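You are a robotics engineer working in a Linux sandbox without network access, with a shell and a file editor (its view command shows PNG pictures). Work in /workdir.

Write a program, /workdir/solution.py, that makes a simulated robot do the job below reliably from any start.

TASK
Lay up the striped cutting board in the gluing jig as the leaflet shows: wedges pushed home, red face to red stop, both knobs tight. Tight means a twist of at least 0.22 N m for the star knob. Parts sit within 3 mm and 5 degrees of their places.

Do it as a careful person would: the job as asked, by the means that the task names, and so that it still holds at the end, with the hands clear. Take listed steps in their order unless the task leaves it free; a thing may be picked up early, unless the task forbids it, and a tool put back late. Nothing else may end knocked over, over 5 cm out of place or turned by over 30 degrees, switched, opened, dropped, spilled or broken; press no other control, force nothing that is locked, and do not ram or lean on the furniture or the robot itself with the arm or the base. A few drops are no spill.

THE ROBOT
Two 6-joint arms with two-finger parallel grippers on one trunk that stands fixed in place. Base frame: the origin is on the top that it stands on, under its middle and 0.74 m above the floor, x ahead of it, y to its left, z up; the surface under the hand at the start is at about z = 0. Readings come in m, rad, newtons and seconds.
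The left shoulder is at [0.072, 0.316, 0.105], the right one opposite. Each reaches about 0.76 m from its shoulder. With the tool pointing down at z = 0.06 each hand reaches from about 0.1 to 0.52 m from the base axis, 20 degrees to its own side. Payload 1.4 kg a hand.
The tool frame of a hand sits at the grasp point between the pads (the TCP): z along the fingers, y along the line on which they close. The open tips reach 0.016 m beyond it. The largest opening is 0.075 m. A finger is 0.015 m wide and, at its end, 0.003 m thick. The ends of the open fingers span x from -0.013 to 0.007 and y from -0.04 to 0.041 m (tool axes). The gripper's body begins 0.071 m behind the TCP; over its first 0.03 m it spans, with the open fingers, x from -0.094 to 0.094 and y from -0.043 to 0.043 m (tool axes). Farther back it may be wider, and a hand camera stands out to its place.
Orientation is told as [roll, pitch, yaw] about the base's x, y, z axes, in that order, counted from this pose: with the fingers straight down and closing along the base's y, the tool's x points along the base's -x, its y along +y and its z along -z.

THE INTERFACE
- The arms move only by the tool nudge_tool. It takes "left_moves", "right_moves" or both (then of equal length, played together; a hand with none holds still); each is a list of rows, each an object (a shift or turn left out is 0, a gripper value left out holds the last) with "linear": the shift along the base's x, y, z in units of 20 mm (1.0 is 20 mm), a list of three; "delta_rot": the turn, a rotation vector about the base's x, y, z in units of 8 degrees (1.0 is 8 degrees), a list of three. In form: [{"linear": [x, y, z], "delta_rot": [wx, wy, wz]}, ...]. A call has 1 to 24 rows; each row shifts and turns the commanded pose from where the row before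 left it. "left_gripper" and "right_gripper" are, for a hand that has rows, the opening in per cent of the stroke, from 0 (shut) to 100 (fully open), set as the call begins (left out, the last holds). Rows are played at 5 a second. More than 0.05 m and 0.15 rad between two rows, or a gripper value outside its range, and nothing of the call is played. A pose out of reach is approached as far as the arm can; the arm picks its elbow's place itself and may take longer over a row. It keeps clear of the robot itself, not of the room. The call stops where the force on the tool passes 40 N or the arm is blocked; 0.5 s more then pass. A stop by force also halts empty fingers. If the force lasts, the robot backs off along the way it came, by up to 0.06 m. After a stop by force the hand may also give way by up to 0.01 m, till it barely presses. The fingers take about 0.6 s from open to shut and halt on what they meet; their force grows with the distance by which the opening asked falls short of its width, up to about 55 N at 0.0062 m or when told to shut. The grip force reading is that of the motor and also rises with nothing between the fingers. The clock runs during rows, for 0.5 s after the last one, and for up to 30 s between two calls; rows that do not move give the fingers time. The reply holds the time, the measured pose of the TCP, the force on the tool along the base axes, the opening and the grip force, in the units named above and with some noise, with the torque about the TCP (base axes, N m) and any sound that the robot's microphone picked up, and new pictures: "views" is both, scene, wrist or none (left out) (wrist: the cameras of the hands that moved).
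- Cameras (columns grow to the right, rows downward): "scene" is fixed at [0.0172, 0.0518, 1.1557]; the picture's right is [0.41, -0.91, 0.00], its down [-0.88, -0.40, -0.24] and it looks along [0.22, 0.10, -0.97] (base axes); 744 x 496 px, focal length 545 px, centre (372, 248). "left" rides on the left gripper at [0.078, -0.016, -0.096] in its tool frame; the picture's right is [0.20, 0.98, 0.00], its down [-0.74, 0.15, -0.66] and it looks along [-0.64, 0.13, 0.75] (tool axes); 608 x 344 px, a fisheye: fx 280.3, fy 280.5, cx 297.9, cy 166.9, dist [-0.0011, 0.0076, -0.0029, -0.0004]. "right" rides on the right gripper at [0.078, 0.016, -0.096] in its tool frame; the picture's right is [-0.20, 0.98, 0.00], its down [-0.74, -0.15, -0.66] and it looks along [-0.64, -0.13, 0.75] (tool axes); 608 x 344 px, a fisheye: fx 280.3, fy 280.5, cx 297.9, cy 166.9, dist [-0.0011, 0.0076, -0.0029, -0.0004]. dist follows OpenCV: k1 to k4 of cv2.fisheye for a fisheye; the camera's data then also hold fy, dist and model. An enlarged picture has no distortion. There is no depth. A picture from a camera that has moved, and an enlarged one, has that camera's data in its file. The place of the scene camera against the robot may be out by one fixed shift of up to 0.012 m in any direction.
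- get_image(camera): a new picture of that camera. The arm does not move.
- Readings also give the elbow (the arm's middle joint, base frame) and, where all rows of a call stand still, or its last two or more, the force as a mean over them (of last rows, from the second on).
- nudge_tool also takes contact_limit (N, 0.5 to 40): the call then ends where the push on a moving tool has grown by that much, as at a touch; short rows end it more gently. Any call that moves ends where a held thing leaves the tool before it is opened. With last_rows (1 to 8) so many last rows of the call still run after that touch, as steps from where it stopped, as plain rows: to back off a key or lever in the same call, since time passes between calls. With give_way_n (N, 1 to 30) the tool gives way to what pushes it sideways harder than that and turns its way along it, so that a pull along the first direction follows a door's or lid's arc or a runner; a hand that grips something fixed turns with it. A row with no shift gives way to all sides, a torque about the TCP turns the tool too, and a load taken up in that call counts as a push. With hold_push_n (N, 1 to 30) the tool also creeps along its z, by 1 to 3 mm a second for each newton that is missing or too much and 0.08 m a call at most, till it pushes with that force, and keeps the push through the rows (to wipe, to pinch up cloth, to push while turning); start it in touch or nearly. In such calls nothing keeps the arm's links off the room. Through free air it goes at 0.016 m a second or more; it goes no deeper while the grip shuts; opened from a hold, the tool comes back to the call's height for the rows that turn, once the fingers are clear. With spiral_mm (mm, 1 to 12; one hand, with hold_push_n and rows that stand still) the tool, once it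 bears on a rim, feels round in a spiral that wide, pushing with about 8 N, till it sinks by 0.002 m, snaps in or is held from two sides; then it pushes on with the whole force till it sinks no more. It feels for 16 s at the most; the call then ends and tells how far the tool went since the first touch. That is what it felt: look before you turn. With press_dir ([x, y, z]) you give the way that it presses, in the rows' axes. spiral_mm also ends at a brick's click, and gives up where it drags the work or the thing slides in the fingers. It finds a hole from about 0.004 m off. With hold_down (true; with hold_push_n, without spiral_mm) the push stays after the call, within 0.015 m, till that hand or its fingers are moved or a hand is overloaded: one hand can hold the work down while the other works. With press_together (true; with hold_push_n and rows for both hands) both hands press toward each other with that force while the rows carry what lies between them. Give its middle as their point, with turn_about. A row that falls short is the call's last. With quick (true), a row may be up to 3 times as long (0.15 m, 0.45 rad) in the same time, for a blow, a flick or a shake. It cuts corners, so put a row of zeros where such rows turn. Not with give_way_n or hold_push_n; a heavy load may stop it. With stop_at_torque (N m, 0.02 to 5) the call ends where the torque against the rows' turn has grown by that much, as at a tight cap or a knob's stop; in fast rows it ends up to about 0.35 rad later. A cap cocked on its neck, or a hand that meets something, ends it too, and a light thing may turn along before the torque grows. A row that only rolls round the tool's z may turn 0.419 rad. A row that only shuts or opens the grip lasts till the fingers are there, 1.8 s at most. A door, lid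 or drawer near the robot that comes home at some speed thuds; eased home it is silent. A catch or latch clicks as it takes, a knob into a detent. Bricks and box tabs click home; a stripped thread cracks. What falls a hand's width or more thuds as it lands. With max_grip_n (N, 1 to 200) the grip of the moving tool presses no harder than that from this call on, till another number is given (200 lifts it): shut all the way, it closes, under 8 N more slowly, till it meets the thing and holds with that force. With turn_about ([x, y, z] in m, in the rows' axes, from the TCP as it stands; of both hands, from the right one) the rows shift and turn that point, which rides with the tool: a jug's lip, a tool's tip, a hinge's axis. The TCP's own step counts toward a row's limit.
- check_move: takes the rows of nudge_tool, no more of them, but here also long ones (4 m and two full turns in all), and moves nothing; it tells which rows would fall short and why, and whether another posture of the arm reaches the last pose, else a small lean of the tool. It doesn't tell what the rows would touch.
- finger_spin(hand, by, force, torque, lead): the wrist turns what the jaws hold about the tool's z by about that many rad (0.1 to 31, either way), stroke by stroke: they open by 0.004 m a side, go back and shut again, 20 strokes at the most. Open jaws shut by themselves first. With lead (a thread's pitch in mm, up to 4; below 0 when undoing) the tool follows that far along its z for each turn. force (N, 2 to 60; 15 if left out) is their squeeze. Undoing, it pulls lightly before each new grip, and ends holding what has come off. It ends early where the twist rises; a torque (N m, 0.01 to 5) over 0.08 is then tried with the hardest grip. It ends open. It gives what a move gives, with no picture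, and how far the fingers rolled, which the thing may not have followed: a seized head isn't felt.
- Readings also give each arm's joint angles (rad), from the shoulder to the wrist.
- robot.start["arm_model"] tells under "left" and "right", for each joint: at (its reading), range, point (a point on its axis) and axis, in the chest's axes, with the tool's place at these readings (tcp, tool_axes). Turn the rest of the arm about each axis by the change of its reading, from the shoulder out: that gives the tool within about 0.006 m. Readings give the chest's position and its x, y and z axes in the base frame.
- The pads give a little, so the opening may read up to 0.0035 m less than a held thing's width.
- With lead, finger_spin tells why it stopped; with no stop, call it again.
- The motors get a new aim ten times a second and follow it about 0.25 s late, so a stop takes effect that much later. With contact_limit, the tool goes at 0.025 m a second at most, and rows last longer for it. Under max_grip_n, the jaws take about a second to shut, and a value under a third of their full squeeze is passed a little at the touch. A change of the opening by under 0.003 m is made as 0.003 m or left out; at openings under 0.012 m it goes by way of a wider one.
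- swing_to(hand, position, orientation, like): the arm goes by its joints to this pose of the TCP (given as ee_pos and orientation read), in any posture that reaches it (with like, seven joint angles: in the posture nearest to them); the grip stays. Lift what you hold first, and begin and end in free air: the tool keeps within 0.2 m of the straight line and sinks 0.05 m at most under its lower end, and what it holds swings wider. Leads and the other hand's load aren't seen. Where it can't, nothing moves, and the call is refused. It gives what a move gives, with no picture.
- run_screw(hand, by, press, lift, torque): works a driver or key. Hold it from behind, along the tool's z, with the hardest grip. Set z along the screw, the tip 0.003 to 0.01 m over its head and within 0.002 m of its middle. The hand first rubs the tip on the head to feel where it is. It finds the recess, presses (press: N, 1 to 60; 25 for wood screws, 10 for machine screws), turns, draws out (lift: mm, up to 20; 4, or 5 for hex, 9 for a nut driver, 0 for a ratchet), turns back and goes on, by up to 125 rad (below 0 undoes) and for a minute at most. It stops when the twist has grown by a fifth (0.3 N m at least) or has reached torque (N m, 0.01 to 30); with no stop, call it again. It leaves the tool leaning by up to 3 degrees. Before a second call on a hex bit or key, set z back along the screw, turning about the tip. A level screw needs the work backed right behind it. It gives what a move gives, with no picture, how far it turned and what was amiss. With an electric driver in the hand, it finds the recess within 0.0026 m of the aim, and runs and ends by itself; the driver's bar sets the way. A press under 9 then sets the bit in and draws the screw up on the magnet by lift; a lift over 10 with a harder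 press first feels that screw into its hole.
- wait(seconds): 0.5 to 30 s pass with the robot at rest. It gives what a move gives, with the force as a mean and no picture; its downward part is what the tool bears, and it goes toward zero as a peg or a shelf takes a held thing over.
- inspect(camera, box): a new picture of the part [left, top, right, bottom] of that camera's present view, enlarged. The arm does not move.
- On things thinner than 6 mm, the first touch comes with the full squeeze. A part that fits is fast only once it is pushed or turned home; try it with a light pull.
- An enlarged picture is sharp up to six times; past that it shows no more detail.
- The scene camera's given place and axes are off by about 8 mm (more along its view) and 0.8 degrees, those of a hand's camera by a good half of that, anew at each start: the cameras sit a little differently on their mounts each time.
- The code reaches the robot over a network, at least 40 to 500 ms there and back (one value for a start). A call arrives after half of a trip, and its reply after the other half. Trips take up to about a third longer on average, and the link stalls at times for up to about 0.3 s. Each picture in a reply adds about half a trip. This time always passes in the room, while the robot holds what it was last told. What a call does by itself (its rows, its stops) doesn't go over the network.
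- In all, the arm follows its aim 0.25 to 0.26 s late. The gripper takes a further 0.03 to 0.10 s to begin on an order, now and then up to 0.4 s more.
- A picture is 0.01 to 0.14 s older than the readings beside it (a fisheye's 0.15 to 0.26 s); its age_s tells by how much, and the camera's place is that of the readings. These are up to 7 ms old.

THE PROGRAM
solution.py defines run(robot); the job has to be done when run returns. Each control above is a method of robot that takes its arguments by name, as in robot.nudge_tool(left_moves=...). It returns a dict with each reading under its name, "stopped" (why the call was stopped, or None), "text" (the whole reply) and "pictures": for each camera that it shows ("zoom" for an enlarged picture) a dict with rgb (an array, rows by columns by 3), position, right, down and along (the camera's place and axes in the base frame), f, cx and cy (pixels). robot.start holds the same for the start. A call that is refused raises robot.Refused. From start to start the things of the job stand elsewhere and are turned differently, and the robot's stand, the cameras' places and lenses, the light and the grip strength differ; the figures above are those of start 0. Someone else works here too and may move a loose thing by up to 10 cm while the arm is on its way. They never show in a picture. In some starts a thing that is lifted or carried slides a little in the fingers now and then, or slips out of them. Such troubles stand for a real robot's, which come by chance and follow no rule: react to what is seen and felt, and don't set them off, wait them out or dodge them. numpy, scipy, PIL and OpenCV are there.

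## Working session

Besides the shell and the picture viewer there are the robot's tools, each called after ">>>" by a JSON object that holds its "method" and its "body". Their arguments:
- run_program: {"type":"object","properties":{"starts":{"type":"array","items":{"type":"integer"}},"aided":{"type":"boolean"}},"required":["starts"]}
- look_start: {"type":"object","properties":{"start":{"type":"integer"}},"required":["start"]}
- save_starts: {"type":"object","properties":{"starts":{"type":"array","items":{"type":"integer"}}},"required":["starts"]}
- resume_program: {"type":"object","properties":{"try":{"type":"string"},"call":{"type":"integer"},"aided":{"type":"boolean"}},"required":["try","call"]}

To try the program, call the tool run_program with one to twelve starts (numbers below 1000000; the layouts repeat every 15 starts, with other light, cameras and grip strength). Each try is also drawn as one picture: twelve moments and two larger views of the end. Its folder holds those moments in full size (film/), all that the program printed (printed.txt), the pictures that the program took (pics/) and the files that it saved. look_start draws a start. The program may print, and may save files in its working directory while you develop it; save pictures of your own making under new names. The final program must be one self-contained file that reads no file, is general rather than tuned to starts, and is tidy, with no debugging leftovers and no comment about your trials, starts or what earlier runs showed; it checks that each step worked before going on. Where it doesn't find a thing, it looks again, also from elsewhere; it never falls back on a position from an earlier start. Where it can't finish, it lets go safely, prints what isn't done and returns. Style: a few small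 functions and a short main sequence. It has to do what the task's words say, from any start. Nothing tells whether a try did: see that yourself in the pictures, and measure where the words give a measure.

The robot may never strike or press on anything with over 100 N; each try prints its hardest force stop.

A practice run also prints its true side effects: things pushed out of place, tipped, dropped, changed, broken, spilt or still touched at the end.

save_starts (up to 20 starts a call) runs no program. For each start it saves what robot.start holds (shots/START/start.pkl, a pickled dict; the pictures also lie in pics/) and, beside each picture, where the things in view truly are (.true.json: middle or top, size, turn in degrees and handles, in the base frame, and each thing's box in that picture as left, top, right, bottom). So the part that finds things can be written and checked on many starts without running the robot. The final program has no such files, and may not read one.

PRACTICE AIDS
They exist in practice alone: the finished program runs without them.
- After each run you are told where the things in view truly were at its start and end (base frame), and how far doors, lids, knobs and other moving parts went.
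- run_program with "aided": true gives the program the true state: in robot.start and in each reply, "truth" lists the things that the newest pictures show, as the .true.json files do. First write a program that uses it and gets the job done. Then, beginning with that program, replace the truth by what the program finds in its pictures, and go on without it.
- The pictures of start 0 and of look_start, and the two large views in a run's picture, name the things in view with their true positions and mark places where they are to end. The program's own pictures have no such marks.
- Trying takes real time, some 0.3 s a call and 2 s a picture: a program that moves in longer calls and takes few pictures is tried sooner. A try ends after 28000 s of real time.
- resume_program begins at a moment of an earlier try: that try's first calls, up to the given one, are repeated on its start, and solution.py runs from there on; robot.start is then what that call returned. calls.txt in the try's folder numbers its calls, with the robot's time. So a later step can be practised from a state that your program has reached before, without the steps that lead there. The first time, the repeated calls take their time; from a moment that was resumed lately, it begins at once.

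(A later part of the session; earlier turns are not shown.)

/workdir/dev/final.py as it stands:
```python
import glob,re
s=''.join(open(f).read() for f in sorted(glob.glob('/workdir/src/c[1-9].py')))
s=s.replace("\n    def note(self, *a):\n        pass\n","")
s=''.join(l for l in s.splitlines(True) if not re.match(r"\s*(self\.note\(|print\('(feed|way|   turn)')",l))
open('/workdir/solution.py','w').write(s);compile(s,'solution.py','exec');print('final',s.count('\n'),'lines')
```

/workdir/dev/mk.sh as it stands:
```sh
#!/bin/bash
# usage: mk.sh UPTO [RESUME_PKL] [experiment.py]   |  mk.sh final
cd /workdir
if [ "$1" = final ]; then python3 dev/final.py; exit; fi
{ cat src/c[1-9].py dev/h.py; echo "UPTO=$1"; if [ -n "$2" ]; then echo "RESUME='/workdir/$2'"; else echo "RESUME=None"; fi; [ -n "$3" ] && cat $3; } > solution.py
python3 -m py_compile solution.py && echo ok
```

```bash
cd /workdir; sed -n 259,671p src/c5.py
```

```text
def release(arm, extra):
    """Open the fingers a little and draw them out."""
    part = arm.held
    part.put(part.T, (3, 3, 2, .02, .02, .03))
    arm.held = None
    arm.grip(arm.gap + extra)
    arm.relax()
    arm.rise(90)
    arm.grip(75)


def on_its_side(arm):
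    return arm.held.shape.long and abs(arm.held.local[1, 2]) > .7


def resting_pose(arm, seat, righted):
    """A pose on the bench for the part that is held in this seat: upright as nearly as the hand allows, or else with
    the fingers straight down."""
    axis = unit(np.cross(seat[:3, 2], (0, 0, -1)))
    for angle in np.arange(0 if righted else np.arccos(-seat[2, 2].clip(-1, 1)), 4, .02):
        T = pose(0, 0, 0, *angle * axis)
        T[2, 3] = -apply(T, arm.held.shape.corners)[:, 2].min()
        if not righted or clearance([(piece, T @ seat) for piece in hand(arm.gap, arm.sign)], [(BENCH, pose())]) > 3:
            break
    return T @ seat @ arm.held.local


def free_spot(arm, righted):
    """A bare spot on the bench where the held part can be put down, if possible for the left hand to take and fit."""
    room, part, options = arm.room, arm.held, []
    seats = [inv(U) for U in likenesses(part.kind, part.local)]
    rests = [resting_pose(arm, seat, righted) for seat in seats if seat[2, 2] < min(other[2, 2] for other in seats) + .5]
    obstacles = arm.obstacles()
    has_room = lambda q: q is not None and arm.leeway(q, obstacles, arm.gap + 10, least=8) > 7
    for x, y, turn in RANDOM.uniform((110, -400, -np.pi), (500, 600, np.pi), (40000, 3)):
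        if len(options) < 200 and (room.top @ (x, y, 1)).max() < -20:
            spot = pose(x, y, rz=turn)
            T = spot @ rests[RANDOM.integers(len(rests))]
            q = arm.solve(T @ inv(part.local), .1)
            space = 0 if q is None else clearance([(part.shape, T)], obstacles + [(LIMBS[0], arm.base)], 45)
            options += [(space - norm((T - part.T)[:2, 3]) / 40, spot, T)] * int(space > 12 and has_room(q))
    for most, (_, spot, T) in itertools.product((3, 20, 60), sorted(options, key=lambda option: -option[0])):
        tool = T @ inv(part.local)
        if (has_room(arm.solve(pose(z=28) @ tool)) and has_room(arm.solve(arm.above(tool, 80)))
                and plan_grasp(room.arms, part, spot, most).arm):
            return T
    if righted:
        return free_spot(arm, False)
    raise Trouble(f'there is no room to put down the {part.kind}')


def put_down(arm):
    """Put the held part on a free spot, pressing it lightly so that it does not fall."""
    arm.other.park()
    part, spot = arm.held, free_spot(arm, not on_its_side(arm))
    arm.travel(arm.above(spot @ inv(part.local), 80))
    with contextlib.suppress(Trouble):
        arm.room.refresh(check_hold(arm))
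    with contextlib.suppress(Trouble):
        arm.move(*[pose(z=z) @ spot @ inv(part.local) for z in (28, -5)], step=6)
    if (part.T - spot)[2, 3] > 12:
        raise Trouble(f'the {part.kind} does not come down on the bench')
    release(arm, 15)


def hold_out(arm):
    """Hold a long part out to the other hand, with its top toward that."""
    tools = [pose(x, 0, z, rx=arm.sign * np.pi / 4) @ inv(U) for z in (115, 150) for x in (300, 340, 260)
             for U in likenesses(arm.held.kind, arm.held.local)]
    arm.travel(tools[arm.first_free(tools, arm.obstacles())])
    arm.parked = arm.goal
    check_hold(arm)


def fetch(room, part):
    """Get the part into the left hand, by way of the other hand or the bench if need be; returns its place, the
    right way round."""
    for _ in range(5):
        arm = pick(room, part)
        seat = inv(part.local)
        place = fitting_place(arm, part, seat)
        if place is not None and any((apart(hold.seat, seat) < (11, .2)).all() for hold in holds(part.kind) if hold.fits):
            return place
        if on_its_side(arm):
            hold_out(arm)
            continue
        put_down(arm)
        if upright(part) is None:
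            find(room, part)
    raise Trouble(f'the {part.kind} does not come into the right hold')


# ---------------------------------------------------------------- fitting

def carrying(arm, P):
    """The tool's pose that puts the held part at P in the jig."""
    return arm.room.jig.T @ P @ inv(arm.held.local)


def look_at_work(arm):
    """Measure the held part and the jig in one picture."""
    if not check_hold(arm).measure(arm.room.jig, arm.room.things, .4):
        raise Trouble('the jig is not seen')


def hover(arm, P, height):
    """Bring the held part this high over P in the jig, and take a fresh look at both."""
    arm.travel(arm.above(carrying(arm, P), height + 45))
    arm.move(arm.above(carrying(arm, P), height))
    look_at_work(arm)


def bring(arm, P, shifts, turns=(1, 1, 1), point=0):
    """Settle the held part at P in the jig, with these tolerances for a point along its length."""
    arm.settle(carrying(arm, P), shifts, turns, arm.held.local @ pose(point))


def height(arm, P, point=0):
    """How far a point along the held part is above where it would be at P."""
    return ((arm.held.T - arm.room.jig.T @ P) @ pose(point))[2, 3]


def expect(arm, P, most):
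    """Make sure that the held part has come down to P, rather than landed on something."""
    if height(arm, P) > most:
        raise Trouble(f'the {arm.held.kind} has caught on something')


def feed(arm, P, turns, hole=0):
    """Lower the held part to P, and then to spots farther and farther around, until its hole sinks over the stud."""
    for k in range(16):
        radius = np.sqrt(k + 2) * (k > 0)
        spot = P @ pose(.6 + radius * np.cos(2.4 * k - 2), radius * np.sin(2.4 * k - 2))  # the hand gives inward
        bring(arm, pose(z=12) @ spot, (.6, .6, 1.5), turns, hole)
        arm.move(carrying(arm, spot), step=2)
        print('feed', height(arm, P, hole), (inv(arm.room.jig.T @ P) @ arm.held.T @ pose(hole))[:2, 3] - (hole, 0))
        if height(arm, P, hole) < 4:
            return
    raise Trouble(f'the {arm.held.kind} does not go over its stud')


def lies_near(room, part, shifts, turns):
    """Whether the part is believed to lie within these shifts (mm) and turns (degrees) of its place."""
    misses = [twist(inv(room.jig.T @ part.place) @ U) for U in likenesses(part.kind, part.T)]
    return (np.abs(misses) < np.r_[shifts, np.multiply(turns, DEG)]).all(1).any()


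def misplacement(picture, part, place, spread):
    """Measure how far a part lies from a place in the jig, along that place's axes."""
    room = picture.arm.room
    part.put(place, spread, room.jig)
    if not picture.measure(part, room.things):
        raise Trouble(f'the {part.kind} is not where it was put')
    return twist(inv(place) @ part.local)


def inspect(room, part, place, spread):
    return misplacement(look_at_place(room, part, place), part, place, spread)


def demand(part, miss, shift=2.8, turn=3):
    if norm(miss[:3]) > shift or norm(miss[3:]) > turn * DEG:
        raise Trouble(f'the {part.kind} lies {norm(miss[:3]):.1f} mm and {norm(miss[3:]) / DEG:.1f} degrees off its place')


def lower_strip(room, strip):
    """Lower one end between the rails, slide it up to its rail, and lower the other end."""
    arm, place = room.left, pose(-10) @ fetch(room, strip)
    tilted = lambda inset, height, tilt: place @ pose(120 - inset, 0, height, ry=tilt * DEG) @ pose(-120)
    hover(arm, tilted(7, 12, 5), 21)
    bring(arm, tilted(7, 12, 5), (2, 2, 2), (1, 1, .7))
    arm.move(*[carrying(arm, tilted(*way)) for way in ((7, 1, 5), (-8, 1, 5), (-7, -1, -1), (-1, -3, 0))], step=3)
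    release(arm, 7)
    demand(strip, inspect(room, strip, place, (3, 2.5, 2.5, .02, .025, .015)) * (.6, 0, 1, 0, 1, 0), 2.8, 1.3)


def push_strip(room, strip):
    """Push a strip toward the fence with the side of the shut fingers, low enough not to tip it."""
    arm, width = room.left, STRIPS[strip.kind]
    start, end = apply(inv(room.jig.T), strip.middle)[0] - width / 2 - 8, strip.place[0, 3] - width / 2 + 7
    tips = [lambda x, y=y, lean=lean, turn=turn: room.jig.T @ pose(x, y * np.sign(turn), PLATE + 7, ry=-lean * DEG) @ pose(z=TIP, rz=turn) @ DOWN
            for y, lean in ((0, 10), (10, 10), (21, 10), (21, 6), (21, 2)) for turn in np.array([1, -1]) * np.sign(arm.q[5]) * np.pi / 2]
    tip = tips[arm.first_free([tip(start) for tip in tips], arm.obstacles([strip]), 0)]
    arm.grip(0)
    arm.travel(arm.above(tip(start), 75))
    arm.settle(pose(z=30) @ tip(start), (2, 2, 1.5), at=pose(z=TIP))
    arm.move(tip(start), tip(end), step=4)
    arm.move(tip(end - 15))
    arm.rise(80)
    arm.grip(75)


def lay_strip(room, strip):
    if not lies_near(room, strip, (4, 30, 3), (6, 1.3, 5)):
        lower_strip(room, strip)
    for _ in range(3):
        push_strip(room, strip)
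        miss = inspect(room, strip, strip.place, (1, 3, 2, .02, .02, .02))
        if abs(miss[1]) + 100 * abs(miss[5]) < 2.5:
            break
    demand(strip, miss)


JAMMED = (.4, 2, 3, .02, .005, .005)


def sight_wedge(arm, place):
    """How far beside its place the held wedge is seen, once the hand has stopped pressing."""
    arm.relax()
    wedge, held, picture = arm.held, arm.held.local, arm.look()
    picture.measure(arm.room.jig, arm.room.things, .4)
    try:
        return misplacement(picture, wedge, place, JAMMED)[1]
    finally:
        wedge.put(held, np.zeros(6), arm)


def drive_wedge(room, wedge):
    """Slide a wedge down the slope of its stop and push it home; ease it and push again if it sits to one side."""
    arm, place, y = room.left, fetch(room, wedge), 0
    at = lambda *shift: pose(*shift) @ place
    hover(arm, at(1, 0, 31), 10)
    bring(arm, at(1, 0, 31), (1, 1, 2))
    arm.move(*[carrying(arm, at(x, 0, z)) for x, z in ((1, 21.5), (-4, 21), (-3, 14), (-.5, 9))], step=3)
    expect(arm, at(0, 0, 9), 5)
    for allowed in (.8, .8, 1.1, 1.4, 1.4):
        bring(arm, at(-.5, y, 9), (3, .5, 3), (.7, 2, 2))
        arm.move(carrying(arm, at(0, y, -2)), step=3)
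        aside = sight_wedge(arm, place)
        print('feed', aside, y, height(arm, place))
        if abs(aside) < allowed:
            break
        y -= .7 * aside
    release(arm, 16)


def set_wedge(room, wedge):
    if not lies_near(room, wedge, (2.5, 2.5, 2.5), (3, 3, 3)):
        drive_wedge(room, wedge)
    demand(wedge, inspect(room, wedge, wedge.place, JAMMED), 3.2)


def thread_caul(room, caul):
    """Put the near hole over its stud, then the far hole over the other, and lower the caul."""
    arm, place = room.left, fetch(room, caul)
    about_hole = lambda **move: pose(-HOLE_X, **move) @ pose(HOLE_X)
    over = lambda depth, tilt=0: place @ about_hole(z=STUD_TOP - STRIP_TOP - depth, ry=-tilt * DEG)
    hover(arm, over(-7, 3), 6)
    feed(arm, over(8, 3), (1, .7, .4), -HOLE_X)
    for swing in (0, 1, -1, 2, -2, 3, -3):
        arm.move(carrying(arm, over(13) @ about_hole(rz=swing * DEG)), step=2)
        print('feed', height(arm, over(13), HOLE_X), swing, 0)
        if height(arm, over(13), HOLE_X) < 5.5:
            break
    else:
        raise Trouble('the caul does not go over its second stud')
    for depth in (30, 53):
        arm.move(carrying(arm, over(depth)), step=3)
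        expect(arm, over(depth), 8)
    release(arm, 16)


def lay_caul(room, caul):
    if not lies_near(room, caul, (3, 3, 2.5), (3, 1.5, 2)):
        thread_caul(room, caul)
    demand(caul, inspect(room, caul, caul.place, (1, 1, 3, .03, .02, .01)))


def onto_stud(room, knob):
    """Lower a knob over its stud until it rests on the thread."""
    arm, place = room.left, fetch(room, knob)
    over = lambda depth: pose(z=STUD_TOP - CAUL_TOP - depth) @ place
    hover(arm, over(-7), 6)
    feed(arm, over(8), (1, 1, 5))
    arm.move(carrying(arm, over(20)), step=3)
    expect(arm, over(20), 6)
    release(arm, 17)


def mount_knob(room, knob):
    outward = -(inv(room.jig.T @ knob.place) @ room.left.base)[:2, 3]
    knob.place = knob.place @ pose(rz=np.arctan2(outward[1], outward[0]))
    if not lies_near(room, knob, (4, 4, 20), (12, 12, 31)):
        onto_stud(room, knob)
    if knob_height(room, knob) > 20:
        raise Trouble('the knob is not on its stud')


def turning_way(arm, knob, tool):
    """The hand's lean and the two ends of a stroke, in degrees, with which there is reach and room at a knob."""
    free = lambda T: arm.solve(T, .08) is not None and arm.leeway(arm.solve(T), arm.obstacles([knob]), 54) > 3
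    for (first, last), lean in itertools.product(((60, -60), (60, 0), (0, -60)), (0, -10, 10, -20, -32)):
        if all(free(tool(lean, turn)) for turn in range(last, first + 1, 30)):
            return lean, first, last
    raise Trouble('there is no room to turn the knob')


def turn_knob(room, knob, angle):
    """Turn a knob clockwise, stroke by stroke, by so many degrees or until it resists with about twice the twist
    asked; tells whether it does."""
    arm, felt, way = room.left, [0, 0, 0], np.sign(angle)
    tight = lambda: np.mean(felt[-3:]) > .42
    tool = lambda lean, turn: room.jig.T @ knob.place @ pose(z=14, rz=turn * DEG) @ pose(ry=lean * DEG) @ pose(z=10) @ DOWN
    lean, *ends = turning_way(arm, knob, tool)
    first, last = ends[::way]
    print('way', (lean, first, last))
    arm.grip(54)
    if apart(arm.T, tool(lean, 0))[0] > 25:
        arm.rise(max(155 - arm.T[2, 3], 0))
        arm.travel(arm.above(tool(lean, first), 50))
    for _ in range(angle // (first - last)):
        arm.move(tool(lean, first + 5 * way), tool(lean, first), step=35)
        idle, turn = np.clip(arm.moment, .05, .25), first
        arm.settle(tool(lean, first), (5, 4, 4), (3, 3, 3))
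        arm.grip(0)
        while turn != last and not tight():
            if not 33 < arm.gap < 40.5:
                raise Trouble('the fingers have missed the knob')
            turn -= way * min(60 if felt[-1] < .1 else 10, abs(turn - last))
            arm.move(pose(z=-1) @ tool(lean, turn), step=35)
            felt.append((arm.moment - idle) * (way > 0))
            print('   turn', turn, arm.moment, arm.gap, idle)
        arm.relax()
        arm.grip(54)
        if tight():
            return True
    return False


def clamp(room):
    """Tighten both knobs.  One that is tight alone tilts the caul, so it is eased while the other is run down."""
    near, far = room.fitted[-2:]
    for knob, angle in ((near, 3600), (near, -600), (far, 3600), (near, 3600)):
        if turn_knob(room, knob, angle) != (angle > 0):
            raise Trouble('the knob does not get tight')
    room.left.rise(80)
    room.left.grip(75)
    if max(knob_height(room, far), knob_height(room, near)) > 2:
        raise Trouble('a knob is not seen to be run down')


# ---------------------------------------------------------------- the job

def steps():
    """Each part's kind, its place in the jig and how it is fitted, in the leaflet's order."""
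    widths = np.array([STRIPS[wood] for wood in LAY_UP])
    return ([(wood, pose(x, 0, PLATE, rz=np.pi / 2), lay_strip) for wood, x in zip(LAY_UP, widths / 2 - np.cumsum(widths))]
            + [('wedge', pose(-155, y, PLATE + 12), set_wedge) for y in (STOP_Y, -STOP_Y)]
            + [('caul', pose(np.mean(STUD_X), 0, STRIP_TOP), lay_caul)]
            + [('knob', pose(x, 0, CAUL_TOP), mount_knob) for x in STUD_X[::-1]])


def let_go(room):
    """Empty the hands and lift them clear, putting down what they hold."""
    for arm in sorted(room.arms, key=lambda arm: bool(arm.held)):
        arm.relax()
        if arm.dropped():
            arm.held.put(pose(*arm.held.middle[:2], rz=np.arctan2(*arm.held.T[1::-1, 0])), np.zeros(6))
            arm.held = None
        if not arm.held and arm.gap > 8:
            arm.grip(arm.gap + 8)
        if arm.T[2, 3] < 170:
            arm.rise(np.clip(145 - arm.T[2, 3], 50, 90))
        if arm.held:
            put_down(arm)
        arm.grip(75)


def easiest(room, kind, place):
    """The loose part of this kind to go on with: one that lies on the jig, or else the one that is easiest to take."""
    for part in room.loose(kind):
        part.place = place
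        if room.jig.shape.distances(apply(inv(room.jig.T) @ part.T, part.shape.feelers) * (1, 1, 0) + (0, 0, 9)).min() < -8:
            return part
    return min(room.loose(kind), key=lambda part: plan_grasp(room.arms, part, part.T, shunned=part.tried).cost)


def fit(room, kind, place, method):
    """Fit a part of this kind, after finding again the one with which there was a mishap."""
    if room.in_work:
        find(room, room.in_work)
    room.in_work = easiest(room, kind, place)
    method(room, room.in_work)
    room.fitted.append(room.in_work)
    room.in_work = None


def persist(room, step, *details):
    """Do a step; after a mishap, let go and start it over."""
    for attempt in range(8):
        try:
            if attempt:
                let_go(room)
            return step(room, *details)
        except Trouble as trouble:
            print(f'Mishap: {trouble}.')
    raise Trouble('too many mishaps')


def run(robot):
    room = Room(robot)
    try:
        persist(room, survey)
        for step in steps():
            persist(room, fit, *step)
        persist(room, clamp)
    except Trouble:
        print('Giving up. Not done:', ', '.join([step[0] for step in steps()[len(room.fitted):]] + ['tightening the knobs']))
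        with contextlib.suppress(Trouble):
            let_go(room)
    for arm in room.arms:
        with contextlib.suppress(Trouble):
            arm.park()
```

```bash
cd /workdir; bash dev/mk.sh final; diff solution.py dev/old/final_041.py; python3 -m py_compile solution.py && echo compiled; cp solution.py dev/old/final_043.py; rm -rf dev/old/src_j; cp -r src dev/old/src_j; grep -n "print(" solution.py
```

```text
final 1684 lines
532c532
<         change = norm(colour[:, 2:] - colour[:, :-2], axis=2) / (colour.mean((1, 2))[:, None].clip(0, 120) + 40)
---
>         change = norm(colour[:, 2:] - colour[:, :-2], axis=2) / (colour.mean((1, 2))[:, None] + 40)
compiled
1667:            print(f'Mishap: {trouble}.')
1679:        print('Giving up. Not done:', ', '.join([step[0] for step in steps()[len(room.fitted):]] + ['tightening the knobs']))
```

>>> {"method": "run_program", "body": {"starts": [247,256,257,260,261,262,263,265,266,267,268,269]}}

```text
start 247: the program ran to its end; ended at 2691 s after 1154 calls; force stops 0; side effects: none; picture: runs/043_start247/film.png
truly, at the start (base frame, m): cherry strip middle [0.639, 0.394, 0.015], turned -127.0 degrees; maple strip middle [0.213, 0.264, 0.015], turned 47.0 degrees; walnut strip middle [0.157, 0.017, 0.015], turned -130.0 degrees; padauk strip middle [0.28, 0.482, 0.015], turned -163.0 degrees; maple strip middle [0.702, 0.338, 0.015], turned -134.0 degrees; cherry strip middle [0.556, 0.568, 0.015], turned 143.0 degrees; wedge middle [0.042, 0.142, 0.033], turned -28.0 degrees; wedge middle [0.4, -0.093, 0.033], turned -116.0 degrees; oak caul middle [0.24, -0.056, 0.013], turned -45.0 degrees; star knob middle [0.042, -0.149, 0.012], turned 29.0 degrees; star knob middle [0.229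, -0.174, 0.012], turned -33.0 degrees; lid middle [0.267, -0.351, 0.088], turned -135.0 degrees; hand cleaner tub middle [0.267, -0.351, 0.045], turned -135.0 degrees; leaflet middle [0.627, 0.035, 0.133], turned -135.0 degrees
truly, at the end (base frame, m): cherry strip middle [0.384, 0.224, 0.033], turned -135.0 degrees; maple strip middle [0.445, 0.165, 0.033], turned 45.0 degrees; walnut strip middle [0.428, 0.181, 0.033], turned 45.0 degrees; padauk strip middle [0.412, 0.197, 0.033], turned -135.0 degrees; maple strip middle [0.401, 0.208, 0.033], turned -135.0 degrees; cherry strip middle [0.461, 0.148, 0.033], turned -135.0 degrees; wedge middle [0.416, 0.303, 0.06], turned -135.0 degrees; wedge middle [0.306, 0.193, 0.06], turned -135.0 degrees; oak caul middle [0.409, 0.201, 0.06], turned 45.0 degrees; star knob middle [0.337, 0.271, 0.085], turned 54.0 degrees; star knob middle [0.48, 0.128, 0.085], turned -86.0 degrees; lid middle [0.267, -0.351, 0.088], turned -135.0 degrees; hand cleaner tub middle [0.267, -0.351, 0.045], turned -135.0 degrees
Mishap: the wedge is gone.
Mishap: the wedge is not to be seen.
Mishap: the wedge is not to be seen.

start 256: the program ran to its end; ended at 2295 s after 906 calls; force stops 0; side effects: none; picture: runs/043_start256/film.png
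truly, at the start (base frame, m): cherry strip middle [0.291, 0.518, 0.015], turned -88.0 degrees; maple strip middle [0.117, 0.046, 0.015], turned 99.0 degrees; walnut strip middle [0.292, -0.204, 0.015], turned -86.0 degrees; padauk strip middle [0.574, 0.534, 0.015], turned -67.0 degrees; maple strip middle [0.397, 0.544, 0.015], turned -94.0 degrees; cherry strip middle [0.153, 0.465, 0.015], turned 134.0 degrees; wedge middle [0.231, -0.157, 0.033], turned 174.0 degrees; wedge middle [0.575, -0.186, 0.033], turned -107.0 degrees; oak caul middle [0.39, -0.152, 0.013], turned -6.0 degrees; star knob middle [0.191, -0.095, 0.012], turned -17.0 degrees; star knob middle [0.485, -0.162, 0.012], turned 70.0 degrees; lid middle [0.637, -0.31, 0.088], turned -90.0 degrees; hand cleaner tub middle [0.637, -0.31, 0.045], turned -90.0 degrees
truly, at the end (base frame, m): cherry strip middle [0.421, 0.18, 0.033], turned 90.0 degrees; maple strip middle [0.398, 0.18, 0.033], turned 90.0 degrees; walnut strip middle [0.374, 0.181, 0.033], turned 90.0 degrees; padauk strip middle [0.352, 0.18, 0.033], turned 90.0 degrees; maple strip middle [0.336, 0.181, 0.033], turned 90.0 degrees; cherry strip middle [0.313, 0.18, 0.033], turned -90.0 degrees; wedge middle [0.28, 0.258, 0.06], turned -90.0 degrees; wedge middle [0.28, 0.103, 0.06], turned -90.0 degrees; oak caul middle [0.348, 0.181, 0.06], turned 90.0 degrees; star knob middle [0.247, 0.18, 0.085], turned 27.0 degrees; star knob middle [0.449, 0.18, 0.085], turned -86.0 degrees; narrow rail middle [0.172, -0.741, 0.01], turned -89.0 degrees; wide rail middle [0.172, -0.824, 0.01], turned -91.0 degrees; narrow rail middle [0.172, -0.912, 0.01], turned -88.0 degrees

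start 257: the program ran to its end; ended at 2073 s after 879 calls; force stops 0; side effects: none; picture: runs/043_start257/film.png
truly, at the start (base frame, m): cherry strip middle [0.37, 0.631, 0.015], turned 94.0 degrees; maple strip middle [0.165, 0.067, 0.015], turned 82.0 degrees; walnut strip middle [0.3, -0.066, 0.015], turned -92.0 degrees; padauk strip middle [0.143, 0.611, 0.015], turned -49.0 degrees; maple strip middle [0.452, 0.619, 0.015], turned -86.0 degrees; cherry strip middle [0.277, 0.598, 0.015], turned -92.0 degrees; wedge middle [0.404, -0.003, 0.033], turned 53.0 degrees; wedge middle [0.499, -0.185, 0.033], turned -112.0 degrees; oak caul middle [0.384, -0.191, 0.013], turned -174.0 degrees; star knob middle [0.196, -0.11, 0.012], turned -141.0 degrees; star knob middle [0.495, -0.059, 0.012], turned 163.0 degrees; leaflet middle [0.601, 0.272, 0.133], turned -93.0 degrees; lid middle [0.637, -0.21, 0.088], turned -90.0 degrees; hand cleaner tub middle [0.637, -0.21, 0.045], turned -90.0 degrees; leaflet middle [0.586, -0.67, 0.133], turned -90.0 degrees; narrow rail middle [0.172, -0.641, 0.01], turned -89.0 degrees
truly, at the end (base frame, m): cherry strip middle [0.313, 0.279, 0.033], turned -90.0 degrees; maple strip middle [0.398, 0.281, 0.033], turned 90.0 degrees; walnut strip middle [0.374, 0.281, 0.033], turned -90.0 degrees; padauk strip middle [0.352, 0.28, 0.033], turned 90.0 degrees; maple strip middle [0.336, 0.28, 0.033], turned 90.0 degrees; cherry strip middle [0.421, 0.28, 0.033], turned 90.0 degrees; wedge middle [0.28, 0.358, 0.06], turned -90.0 degrees; wedge middle [0.28, 0.202, 0.06], turned -90.0 degrees; oak caul middle [0.348, 0.281, 0.06], turned -90.0 degrees; star knob middle [0.247, 0.28, 0.085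], turned -68.0 degrees; star knob middle [0.449, 0.28, 0.085], turned 40.0 degrees; narrow rail middle [0.172, -0.641, 0.01], turned -89.0 degrees; wide rail middle [0.172, -0.724, 0.01], turned -91.0 degrees; narrow rail middle [0.172, -0.812, 0.01], turned -88.0 degrees

start 260: the program ran to its end; ended at 2209 s after 908 calls; force stops 0; side effects: none; picture: runs/043_start260/film.png
truly, at the start (base frame, m): cherry strip middle [0.358, 0.623, 0.015], turned -84.0 degrees; maple strip middle [0.119, 0.029, 0.015], turned -110.0 degrees; walnut strip middle [0.299, -0.02, 0.015], turned -89.0 degrees; padauk strip middle [0.052, 0.515, 0.015], turned 113.0 degrees; maple strip middle [0.42, 0.614, 0.015], turned -92.0 degrees; cherry strip middle [0.289, 0.586, 0.015], turned -88.0 degrees; wedge middle [0.4, 0.096, 0.033], turned -38.0 degrees; wedge middle [0.404, -0.026, 0.033], turned 84.0 degrees; oak caul middle [0.453, -0.217, 0.013], turned 116.0 degrees; star knob middle [0.465, 0.072, 0.012], turned -176.0 degrees; star knob middle [0.573, 0.012, 0.012], turned 0.0 degrees; leaflet middle [0.612, 0.298, 0.133], turned -92.0 degrees; lid middle [0.637, -0.21, 0.088], turned -90.0 degrees; hand cleaner tub middle [0.637, -0.21, 0.045], turned -90.0 degrees; leaflet middle [0.586, -0.67, 0.133], turned -90.0 degrees; narrow rail middle [0.172, -0.641, 0.01], turned -89.0 degrees
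truly, at the end (base frame, m): cherry strip middle [0.313, 0.28, 0.033], turned 90.0 degrees; maple strip middle [0.398, 0.281, 0.033], turned -90.0 degrees; walnut strip middle [0.374, 0.28, 0.033], turned -90.0 degrees; padauk strip middle [0.352, 0.28, 0.033], turned -90.0 degrees; maple strip middle [0.336, 0.28, 0.033], turned 90.0 degrees; cherry strip middle [0.421, 0.28, 0.033], turned 90.0 degrees; wedge middle [0.28, 0.358, 0.06], turned -90.0 degrees; wedge middle [0.28, 0.202, 0.06], turned -90.0 degrees; oak caul middle [0.348, 0.281, 0.06], turned 90.0 degrees; star knob middle [0.247, 0.28, 0.085], turned -66.0 degrees; star knob middle [0.449, 0.28, 0.085], turned -14.0 degrees; narrow rail middle [0.172, -0.641, 0.01], turned -89.0 degrees; wide rail middle [0.172, -0.724, 0.01], turned -91.0 degrees; narrow rail middle [0.172, -0.812, 0.01], turned -88.0 degrees
Mishap: the knob is not in the hand as it should be.

start 261: the program ran to its end; ended at 1909 s after 924 calls; force stops 1, the hardest at 40 N; side effects: none; picture: runs/043_start261/film.png
truly, at the start (base frame, m): cherry strip middle [0.449, 0.58, 0.015], turned 85.0 degrees; maple strip middle [0.216, -0.014, 0.015], turned -89.0 degrees; walnut strip middle [0.299, -0.006, 0.015], turned -82.0 degrees; padauk strip middle [0.147, 0.25, 0.015], turned -99.0 degrees; maple strip middle [0.375, 0.571, 0.015], turned -95.0 degrees; cherry strip middle [0.127, 0.653, 0.015], turned 80.0 degrees; wedge middle [0.098, -0.022, 0.033], turned 158.0 degrees; wedge middle [0.483, 0.273, 0.033], turned -5.0 degrees; oak caul middle [0.376, -0.037, 0.013], turned -1.0 degrees; star knob middle [0.459, 0.084, 0.012], turned 148.0 degrees; star knob middle [0.463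, -0.097, 0.012], turned -173.0 degrees; leaflet middle [0.623, 0.251, 0.133], turned -91.0 degrees; lid middle [0.637, -0.21, 0.088], turned -90.0 degrees; hand cleaner tub middle [0.637, -0.21, 0.045], turned -90.0 degrees; leaflet middle [0.586, -0.67, 0.133], turned -90.0 degrees; narrow rail middle [0.172, -0.641, 0.01], turned -89.0 degrees
truly, at the end (base frame, m): cherry strip middle [0.313, 0.28, 0.033], turned -90.0 degrees; maple strip middle [0.398, 0.28, 0.033], turned -90.0 degrees; walnut strip middle [0.374, 0.279, 0.033], turned -90.0 degrees; padauk strip middle [0.352, 0.279, 0.033], turned -90.0 degrees; maple strip middle [0.336, 0.279, 0.033], turned 90.0 degrees; cherry strip middle [0.421, 0.28, 0.033], turned -90.0 degrees; wedge middle [0.28, 0.358, 0.06], turned -90.0 degrees; wedge middle [0.28, 0.203, 0.061], turned -90.0 degrees; oak caul middle [0.347, 0.281, 0.061], turned 90.0 degrees; star knob middle [0.247, 0.28, 0.086], turned -117.0 degrees; star knob middle [0.449, 0.28, 0.085], turned 61.0 degrees; narrow rail middle [0.172, -0.641, 0.01], turned -89.0 degrees; wide rail middle [0.172, -0.724, 0.01], turned -91.0 degrees; narrow rail middle [0.172, -0.812, 0.01], turned -88.0 degrees
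Mishap: the left arm stopped in row 4 (left hand): the force on the tool passed its limit at 40 N (the readings are from after the stop); the commanded pose is now the measured one.

start 262: the program ran to its end; ended at 2283 s after 940 calls; force stops 0; side effects: none; picture: runs/043_start262/film.png
truly, at the start (base frame, m): cherry strip middle [0.639, 0.394, 0.015], turned -127.0 degrees; maple strip middle [0.213, 0.264, 0.015], turned 47.0 degrees; walnut strip middle [0.157, 0.017, 0.015], turned -130.0 degrees; padauk strip middle [0.28, 0.482, 0.015], turned -163.0 degrees; maple strip middle [0.702, 0.338, 0.015], turned -134.0 degrees; cherry strip middle [0.556, 0.568, 0.015], turned 143.0 degrees; wedge middle [0.042, 0.142, 0.033], turned -28.0 degrees; wedge middle [0.4, -0.093, 0.033], turned -116.0 degrees; oak caul middle [0.24, -0.056, 0.013], turned -45.0 degrees; star knob middle [0.042, -0.149, 0.012], turned 29.0 degrees; star knob middle [0.229, -0.174, 0.012], turned -33.0 degrees; lid middle [0.267, -0.351, 0.088], turned -135.0 degrees; hand cleaner tub middle [0.267, -0.351, 0.045], turned -135.0 degrees; leaflet middle [0.627, 0.035, 0.133], turned -135.0 degrees
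truly, at the end (base frame, m): cherry strip middle [0.384, 0.224, 0.033], turned -135.0 degrees; maple strip middle [0.444, 0.164, 0.033], turned 45.0 degrees; walnut strip middle [0.427, 0.181, 0.033], turned -135.0 degrees; padauk strip middle [0.412, 0.196, 0.033], turned -135.0 degrees; maple strip middle [0.401, 0.208, 0.033], turned -135.0 degrees; cherry strip middle [0.46, 0.147, 0.033], turned -135.0 degrees; wedge middle [0.416, 0.303, 0.06], turned -135.0 degrees; wedge middle [0.306, 0.193, 0.061], turned -135.0 degrees; oak caul middle [0.409, 0.2, 0.06], turned 45.0 degrees; star knob middle [0.48, 0.128, 0.085], turned -26.0 degrees; star knob middle [0.337, 0.271, 0.085], turned 174.0 degrees; lid middle [0.267, -0.351, 0.088], turned -135.0 degrees; hand cleaner tub middle [0.267, -0.351, 0.045], turned -135.0 degrees

start 263: the program ran to its end; ended at 1983 s after 940 calls; force stops 0; side effects: none; picture: runs/043_start263/film.png
truly, at the start (base frame, m): cherry strip middle [0.378, 0.58, 0.015], turned -63.0 degrees; maple strip middle [0.113, 0.032, 0.015], turned -71.0 degrees; walnut strip middle [0.282, -0.069, 0.015], turned -100.0 degrees; padauk strip middle [0.218, 0.558, 0.015], turned -101.0 degrees; maple strip middle [0.502, 0.677, 0.015], turned -88.0 degrees; cherry strip middle [0.079, 0.539, 0.015], turned -119.0 degrees; wedge middle [0.459, 0.056, 0.033], turned 29.0 degrees; wedge middle [0.488, 0.252, 0.033], turned -163.0 degrees; oak caul middle [0.367, -0.046, 0.013], turned 4.0 degrees; star knob middle [0.571, -0.042, 0.012], turned 89.0 degrees; star knob middle [0.503, -0.154, 0.012], turned -81.0 degrees; leaflet middle [0.621, 0.28, 0.133], turned -90.0 degrees; lid middle [0.637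, -0.21, 0.088], turned -90.0 degrees; hand cleaner tub middle [0.637, -0.21, 0.045], turned -90.0 degrees; leaflet middle [0.586, -0.67, 0.133], turned -90.0 degrees
truly, at the end (base frame, m): cherry strip middle [0.313, 0.28, 0.033], turned -90.0 degrees; maple strip middle [0.398, 0.28, 0.033], turned -90.0 degrees; walnut strip middle [0.374, 0.281, 0.033], turned -90.0 degrees; padauk strip middle [0.352, 0.28, 0.033], turned 90.0 degrees; maple strip middle [0.336, 0.28, 0.033], turned 90.0 degrees; cherry strip middle [0.421, 0.28, 0.033], turned 90.0 degrees; wedge middle [0.28, 0.202, 0.061], turned -90.0 degrees; wedge middle [0.28, 0.359, 0.061], turned -90.0 degrees; oak caul middle [0.348, 0.281, 0.06], turned 90.0 degrees; star knob middle [0.449, 0.28, 0.085], turned 52.0 degrees; star knob middle [0.247, 0.28, 0.085], turned -6.0 degrees; narrow rail middle [0.172, -0.641, 0.01], turned -89.0 degrees; wide rail middle [0.172, -0.724, 0.01], turned -91.0 degrees; narrow rail middle [0.172, -0.812, 0.01], turned -88.0 degrees
Mishap: the walnut has slipped out.
Mishap: the cherry has slipped out.

start 265: the program ran to its end; ended at 2003 s after 836 calls; force stops 0; side effects: none; picture: runs/043_start265/film.png
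truly, at the start (base frame, m): cherry strip middle [0.328, 0.537, 0.015], turned -109.0 degrees; maple strip middle [0.232, -0.095, 0.015], turned -92.0 degrees; walnut strip middle [0.305, -0.072, 0.015], turned -85.0 degrees; padauk strip middle [0.079, 0.503, 0.015], turned -54.0 degrees; maple strip middle [0.446, 0.508, 0.015], turned -101.0 degrees; cherry strip middle [0.234, 0.611, 0.015], turned 94.0 degrees; wedge middle [0.161, 0.141, 0.033], turned -51.0 degrees; wedge middle [0.398, -0.277, 0.033], turned -114.0 degrees; oak caul middle [0.441, -0.056, 0.013], turned 12.0 degrees; star knob middle [0.134, 0.019, 0.012], turned -85.0 degrees; star knob middle [0.43, -0.214, 0.012], turned 76.0 degrees; leaflet middle [0.63, 0.263, 0.133], turned -91.0 degrees; lid middle [0.637, -0.26, 0.088], turned -90.0 degrees; hand cleaner tub middle [0.637, -0.26, 0.045], turned -90.0 degrees
truly, at the end (base frame, m): cherry strip middle [0.421, 0.231, 0.033], turned 90.0 degrees; maple strip middle [0.398, 0.231, 0.033], turned -90.0 degrees; walnut strip middle [0.374, 0.23, 0.033], turned -90.0 degrees; padauk strip middle [0.352, 0.23, 0.033], turned 90.0 degrees; maple strip middle [0.336, 0.23, 0.033], turned 90.0 degrees; cherry strip middle [0.313, 0.231, 0.033], turned -90.0 degrees; wedge middle [0.28, 0.307, 0.061], turned -90.0 degrees; wedge middle [0.28, 0.152, 0.061], turned -90.0 degrees; oak caul middle [0.348, 0.231, 0.06], turned 90.0 degrees; star knob middle [0.247, 0.23, 0.085], turned -19.0 degrees; star knob middle [0.449, 0.23, 0.085], turned -21.0 degrees; narrow rail middle [0.172, -0.691, 0.01], turned -89.0 degrees; wide rail middle [0.172, -0.774, 0.01], turned -91.0 degrees; narrow rail middle [0.172, -0.862, 0.01], turned -88.0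 degrees

start 266: the program ran to its end; ended at 2364 s after 984 calls; force stops 0; side effects: none; picture: runs/043_start266/film.png
truly, at the start (base frame, m): cherry strip middle [0.411, 0.54, 0.015], turned -91.0 degrees; maple strip middle [0.239, -0.071, 0.015], turned -87.0 degrees; walnut strip middle [0.299, -0.086, 0.015], turned -86.0 degrees; padauk strip middle [0.233, 0.578, 0.015], turned -86.0 degrees; maple strip middle [0.615, 0.539, 0.015], turned -108.0 degrees; cherry strip middle [0.314, 0.593, 0.015], turned 102.0 degrees; wedge middle [0.623, -0.075, 0.033], turned 33.0 degrees; oak caul middle [0.413, -0.107, 0.013], turned -23.0 degrees; star knob middle [0.552, -0.17, 0.012], turned -179.0 degrees; star knob middle [0.131, -0.093, 0.012], turned -112.0 degrees; leaflet middle [0.605, 0.188, 0.133], turned -84.0 degrees; lid middle [0.637, -0.26, 0.088], turned -90.0 degrees; hand cleaner tub middle [0.637, -0.26, 0.045], turned -90.0 degrees
truly, at the end (base frame, m): cherry strip middle [0.313, 0.23, 0.033], turned 90.0 degrees; maple strip middle [0.398, 0.231, 0.033], turned -90.0 degrees; walnut strip middle [0.374, 0.231, 0.033], turned -90.0 degrees; padauk strip middle [0.352, 0.23, 0.033], turned 90.0 degrees; maple strip middle [0.336, 0.23, 0.033], turned -90.0 degrees; cherry strip middle [0.421, 0.23, 0.033], turned -90.0 degrees; wedge middle [0.28, 0.153, 0.06], turned -90.0 degrees; wedge middle [0.28, 0.308, 0.06], turned -90.0 degrees; oak caul middle [0.347, 0.231, 0.06], turned 90.0 degrees; star knob middle [0.449, 0.23, 0.085], turned -81.0 degrees; star knob middle [0.247, 0.23, 0.085], turned -81.0 degrees; narrow rail middle [0.172, -0.691, 0.01], turned -89.0 degrees; wide rail middle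 [0.172, -0.774, 0.01], turned -91.0 degrees; narrow rail middle [0.172, -0.862, 0.01], turned -88.0 degrees
Mishap: the walnut has slipped out.
Mishap: the caul does not go over its second stud.

start 267: the program ran to its end; ended at 1774 s after 838 calls; force stops 0; side effects: none; picture: runs/043_start267/film.png
truly, at the start (base frame, m): cherry strip middle [0.297, 0.592, 0.015], turned 94.0 degrees; maple strip middle [0.187, -0.02, 0.015], turned -91.0 degrees; walnut strip middle [0.367, -0.253, 0.015], turned -18.0 degrees; padauk strip middle [0.037, 0.499, 0.015], turned -156.0 degrees; maple strip middle [0.399, 0.562, 0.015], turned 105.0 degrees; cherry strip middle [0.241, 0.547, 0.015], turned -89.0 degrees; wedge middle [0.496, -0.047, 0.033], turned -95.0 degrees; wedge middle [0.458, -0.136, 0.033], turned -133.0 degrees; oak caul middle [0.248, -0.059, 0.013], turned -7.0 degrees; star knob middle [0.098, -0.058, 0.012], turned -89.0 degrees; star knob middle [0.106, 0.006, 0.012], turned -127.0 degrees; leaflet middle [0.577, 0.235, 0.133], turned -91.0 degrees; lid middle [0.587, -0.21, 0.088], turned -90.0 degrees; hand cleaner tub middle [0.587, -0.21, 0.045], turned -90.0 degrees; leaflet middle [0.536, -0.67, 0.133], turned -90.0 degrees
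truly, at the end (base frame, m): cherry strip middle [0.263, 0.28, 0.033], turned -90.0 degrees; maple strip middle [0.348, 0.281, 0.033], turned -90.0 degrees; walnut strip middle [0.324, 0.281, 0.033], turned 90.0 degrees; padauk strip middle [0.302, 0.28, 0.033], turned 90.0 degrees; maple strip middle [0.286, 0.28, 0.033], turned -90.0 degrees; cherry strip middle [0.371, 0.28, 0.033], turned 90.0 degrees; wedge middle [0.23, 0.202, 0.061], turned -90.0 degrees; wedge middle [0.23, 0.359, 0.061], turned -90.0 degrees; oak caul middle [0.299, 0.281, 0.06], turned 90.0 degrees; star knob middle [0.197, 0.28, 0.085], turned -8.0 degrees; star knob middle [0.399, 0.28, 0.085], turned 166.0 degrees; narrow rail middle [0.122, -0.641, 0.01], turned -89.0 degrees; wide rail middle [0.122, -0.724, 0.01], turned -91.0 degrees; narrow rail middle [0.122, -0.812, 0.01], turned -88.0 degrees; leaflet middle [0.536, -0.67, 0.133], turned -90.0 degrees

start 268: the program ran to its end; ended at 2187 s after 931 calls; force stops 0; side effects: none; picture: runs/043_start268/film.png
truly, at the start (base frame, m): cherry strip middle [0.311, 0.58, 0.015], turned -90.0 degrees; maple strip middle [0.094, -0.004, 0.015], turned 79.0 degrees; walnut strip middle [0.211, -0.056, 0.015], turned -80.0 degrees; padauk strip middle [0.148, 0.634, 0.015], turned 40.0 degrees; maple strip middle [0.493, 0.641, 0.015], turned 135.0 degrees; cherry strip middle [0.364, 0.61, 0.015], turned 93.0 degrees; wedge middle [0.37, -0.085, 0.033], turned -162.0 degrees; wedge middle [0.369, -0.22, 0.033], turned -105.0 degrees; oak caul middle [0.303, -0.061, 0.013], turned 172.0 degrees; star knob middle [0.525, -0.082, 0.012], turned -62.0 degrees; star knob middle [0.398, 0.013, 0.012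], turned -12.0 degrees; lid middle [0.587, -0.21, 0.088], turned -90.0 degrees; hand cleaner tub middle [0.587, -0.21, 0.045], turned -90.0 degrees; leaflet middle [0.536, -0.67, 0.133], turned -90.0 degrees
truly, at the end (base frame, m): cherry strip middle [0.371, 0.28, 0.033], turned 90.0 degrees; maple strip middle [0.348, 0.281, 0.033], turned 90.0 degrees; walnut strip middle [0.324, 0.28, 0.033], turned -90.0 degrees; padauk strip middle [0.302, 0.28, 0.033], turned -90.0 degrees; maple strip middle [0.286, 0.28, 0.033], turned 90.0 degrees; cherry strip middle [0.263, 0.281, 0.033], turned -90.0 degrees; wedge middle [0.23, 0.202, 0.061], turned -90.0 degrees; wedge middle [0.23, 0.358, 0.061], turned -90.0 degrees; oak caul middle [0.298, 0.281, 0.06], turned -90.0 degrees; star knob middle [0.399, 0.28, 0.085], turned 172.0 degrees; star knob middle [0.197, 0.28, 0.085], turned 40.0 degrees; narrow rail middle [0.122, -0.641, 0.01], turned -89.0 degrees; wide rail middle [0.122, -0.724, 0.01], turned -91.0 degrees; narrow rail middle [0.122, -0.812, 0.01], turned -88.0 degrees; leaflet middle [0.536, -0.67, 0.133], turned -90.0 degrees
Mishap: the cherry has slipped out.
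Mishap: the wedge has slipped out.

start 269: the program ran to its end; ended at 1892 s after 830 calls; force stops 0; side effects: none; picture: runs/043_start269/film.png
truly, at the start (base frame, m): cherry strip middle [0.377, 0.558, 0.015], turned -85.0 degrees; maple strip middle [0.237, -0.07, 0.015], turned -91.0 degrees; walnut strip middle [0.281, -0.053, 0.015], turned -91.0 degrees; padauk strip middle [0.141, 0.367, 0.015], turned 83.0 degrees; maple strip middle [0.444, 0.544, 0.015], turned -85.0 degrees; cherry strip middle [0.291, 0.562, 0.015], turned -92.0 degrees; wedge middle [0.184, 0.114, 0.033], turned -154.0 degrees; wedge middle [0.539, -0.09, 0.033], turned -137.0 degrees; oak caul middle [0.501, -0.008, 0.013], turned -98.0 degrees; star knob middle [0.167, 0.042, 0.012], turned -45.0 degrees; star knob middle [0.374, -0.146, 0.012], turned -131.0 degrees; lid middle [0.637, -0.26, 0.088], turned -90.0 degrees; hand cleaner tub middle [0.637, -0.26, 0.045], turned -90.0 degrees
truly, at the end (base frame, m): cherry strip middle [0.313, 0.231, 0.033], turned 90.0 degrees; maple strip middle [0.336, 0.231, 0.033], turned -90.0 degrees; walnut strip middle [0.374, 0.231, 0.033], turned -90.0 degrees; padauk strip middle [0.352, 0.23, 0.033], turned -90.0 degrees; maple strip middle [0.398, 0.231, 0.033], turned 90.0 degrees; cherry strip middle [0.421, 0.231, 0.033], turned 90.0 degrees; wedge middle [0.28, 0.308, 0.06], turned -90.0 degrees; wedge middle [0.28, 0.152, 0.06], turned -90.0 degrees; oak caul middle [0.348, 0.231, 0.06], turned -90.0 degrees; star knob middle [0.247, 0.23, 0.085], turned -20.0 degrees; star knob middle [0.449, 0.23, 0.085], turned 96.0 degrees; narrow rail middle [0.172, -0.691, 0.01], turned -89.0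 degrees; wide rail middle [0.172, -0.774, 0.01], turned -91.0 degrees; narrow rail middle [0.172, -0.862, 0.01], turned -88.0 degrees
```

View /workdir/runs/043_start261/film.png

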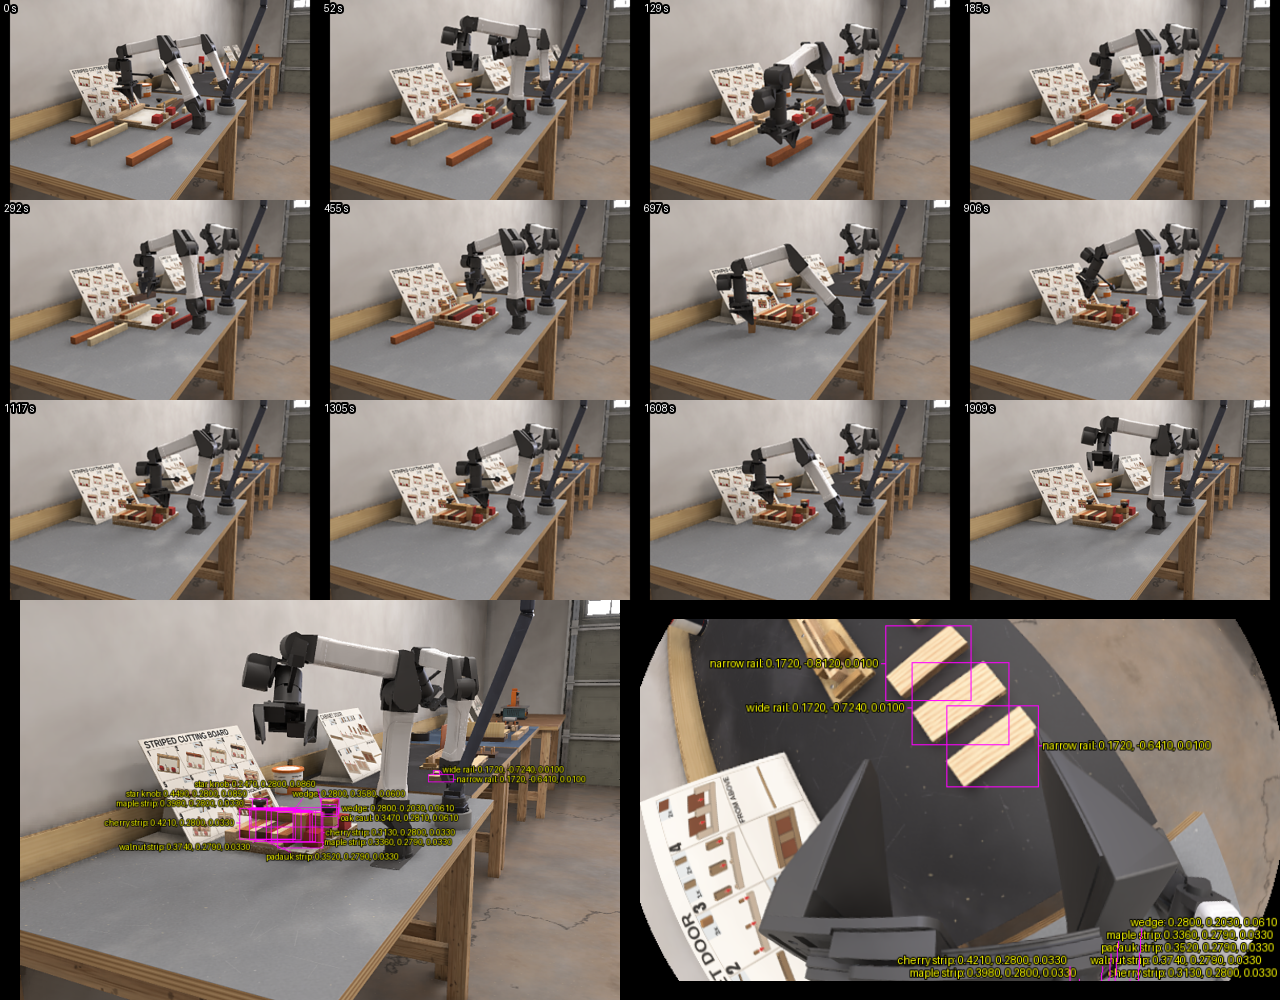

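```bash
cd /workdir; ls runs/043_start261 runs/043_start261/film; grep -n -i "stop" runs/043_start261/calls.txt | head; tail -45 runs/043_start261/calls.txt | cut -c1-220
```

```text
runs/043_start261:
calls.txt
film
film.png
pics
printed.txt
solution.py

runs/043_start261/film:
00_0s.png
01_52s.png
02_129s.png
03_185s.png
04_292s.png
05_455s.png
06_697s.png
07_906s.png
08_1117s.png
09_1305s.png
10_1608s.png
11_1909s.png
880 1834.2 s nudge_tool
881 1835.1 s swing_to
882 1836.9 s nudge_tool
883 1838.5 s nudge_tool
884 1841.1 s nudge_tool
885 1842.0 s swing_to
886 1845.2 s nudge_tool
887 1846.9 s nudge_tool
888 1848.7 s nudge_tool
889 1851.5 s nudge_tool
890 1852.9 s nudge_tool
891 1854.3 s nudge_tool
892 1855.7 s nudge_tool
893 1857.2 s nudge_tool
894 1858.6 s nudge_tool
895 1860.0 s nudge_tool
896 1860.8 s swing_to
897 1862.6 s nudge_tool
898 1867.6 s nudge_tool
899 1869.4 s nudge_tool
900 1870.8 s nudge_tool
901 1872.2 s nudge_tool
902 1873.6 s nudge_tool
903 1875.0 s nudge_tool
904 1876.5 s nudge_tool
905 1877.8 s nudge_tool
906 1879.3 s nudge_tool
907 1880.7 s nudge_tool
908 1882.1 s nudge_tool
909 1883.5 s nudge_tool
910 1884.9 s nudge_tool
911 1885.7 s swing_to
912 1887.5 s nudge_tool
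913 1890.3 s nudge_tool
914 1892.1 s nudge_tool
915 1893.0 s swing_to
916 1894.6 s nudge_tool
917 1895.4 s swing_to
918 1898.2 s nudge_tool
919 1899.0 s nudge_tool
920 1900.1 s swing_to
921 1903.0 s nudge_tool
922 1903.8 s nudge_tool
923 1904.8 s swing_to
924 1908.5 s nudge_tool
```

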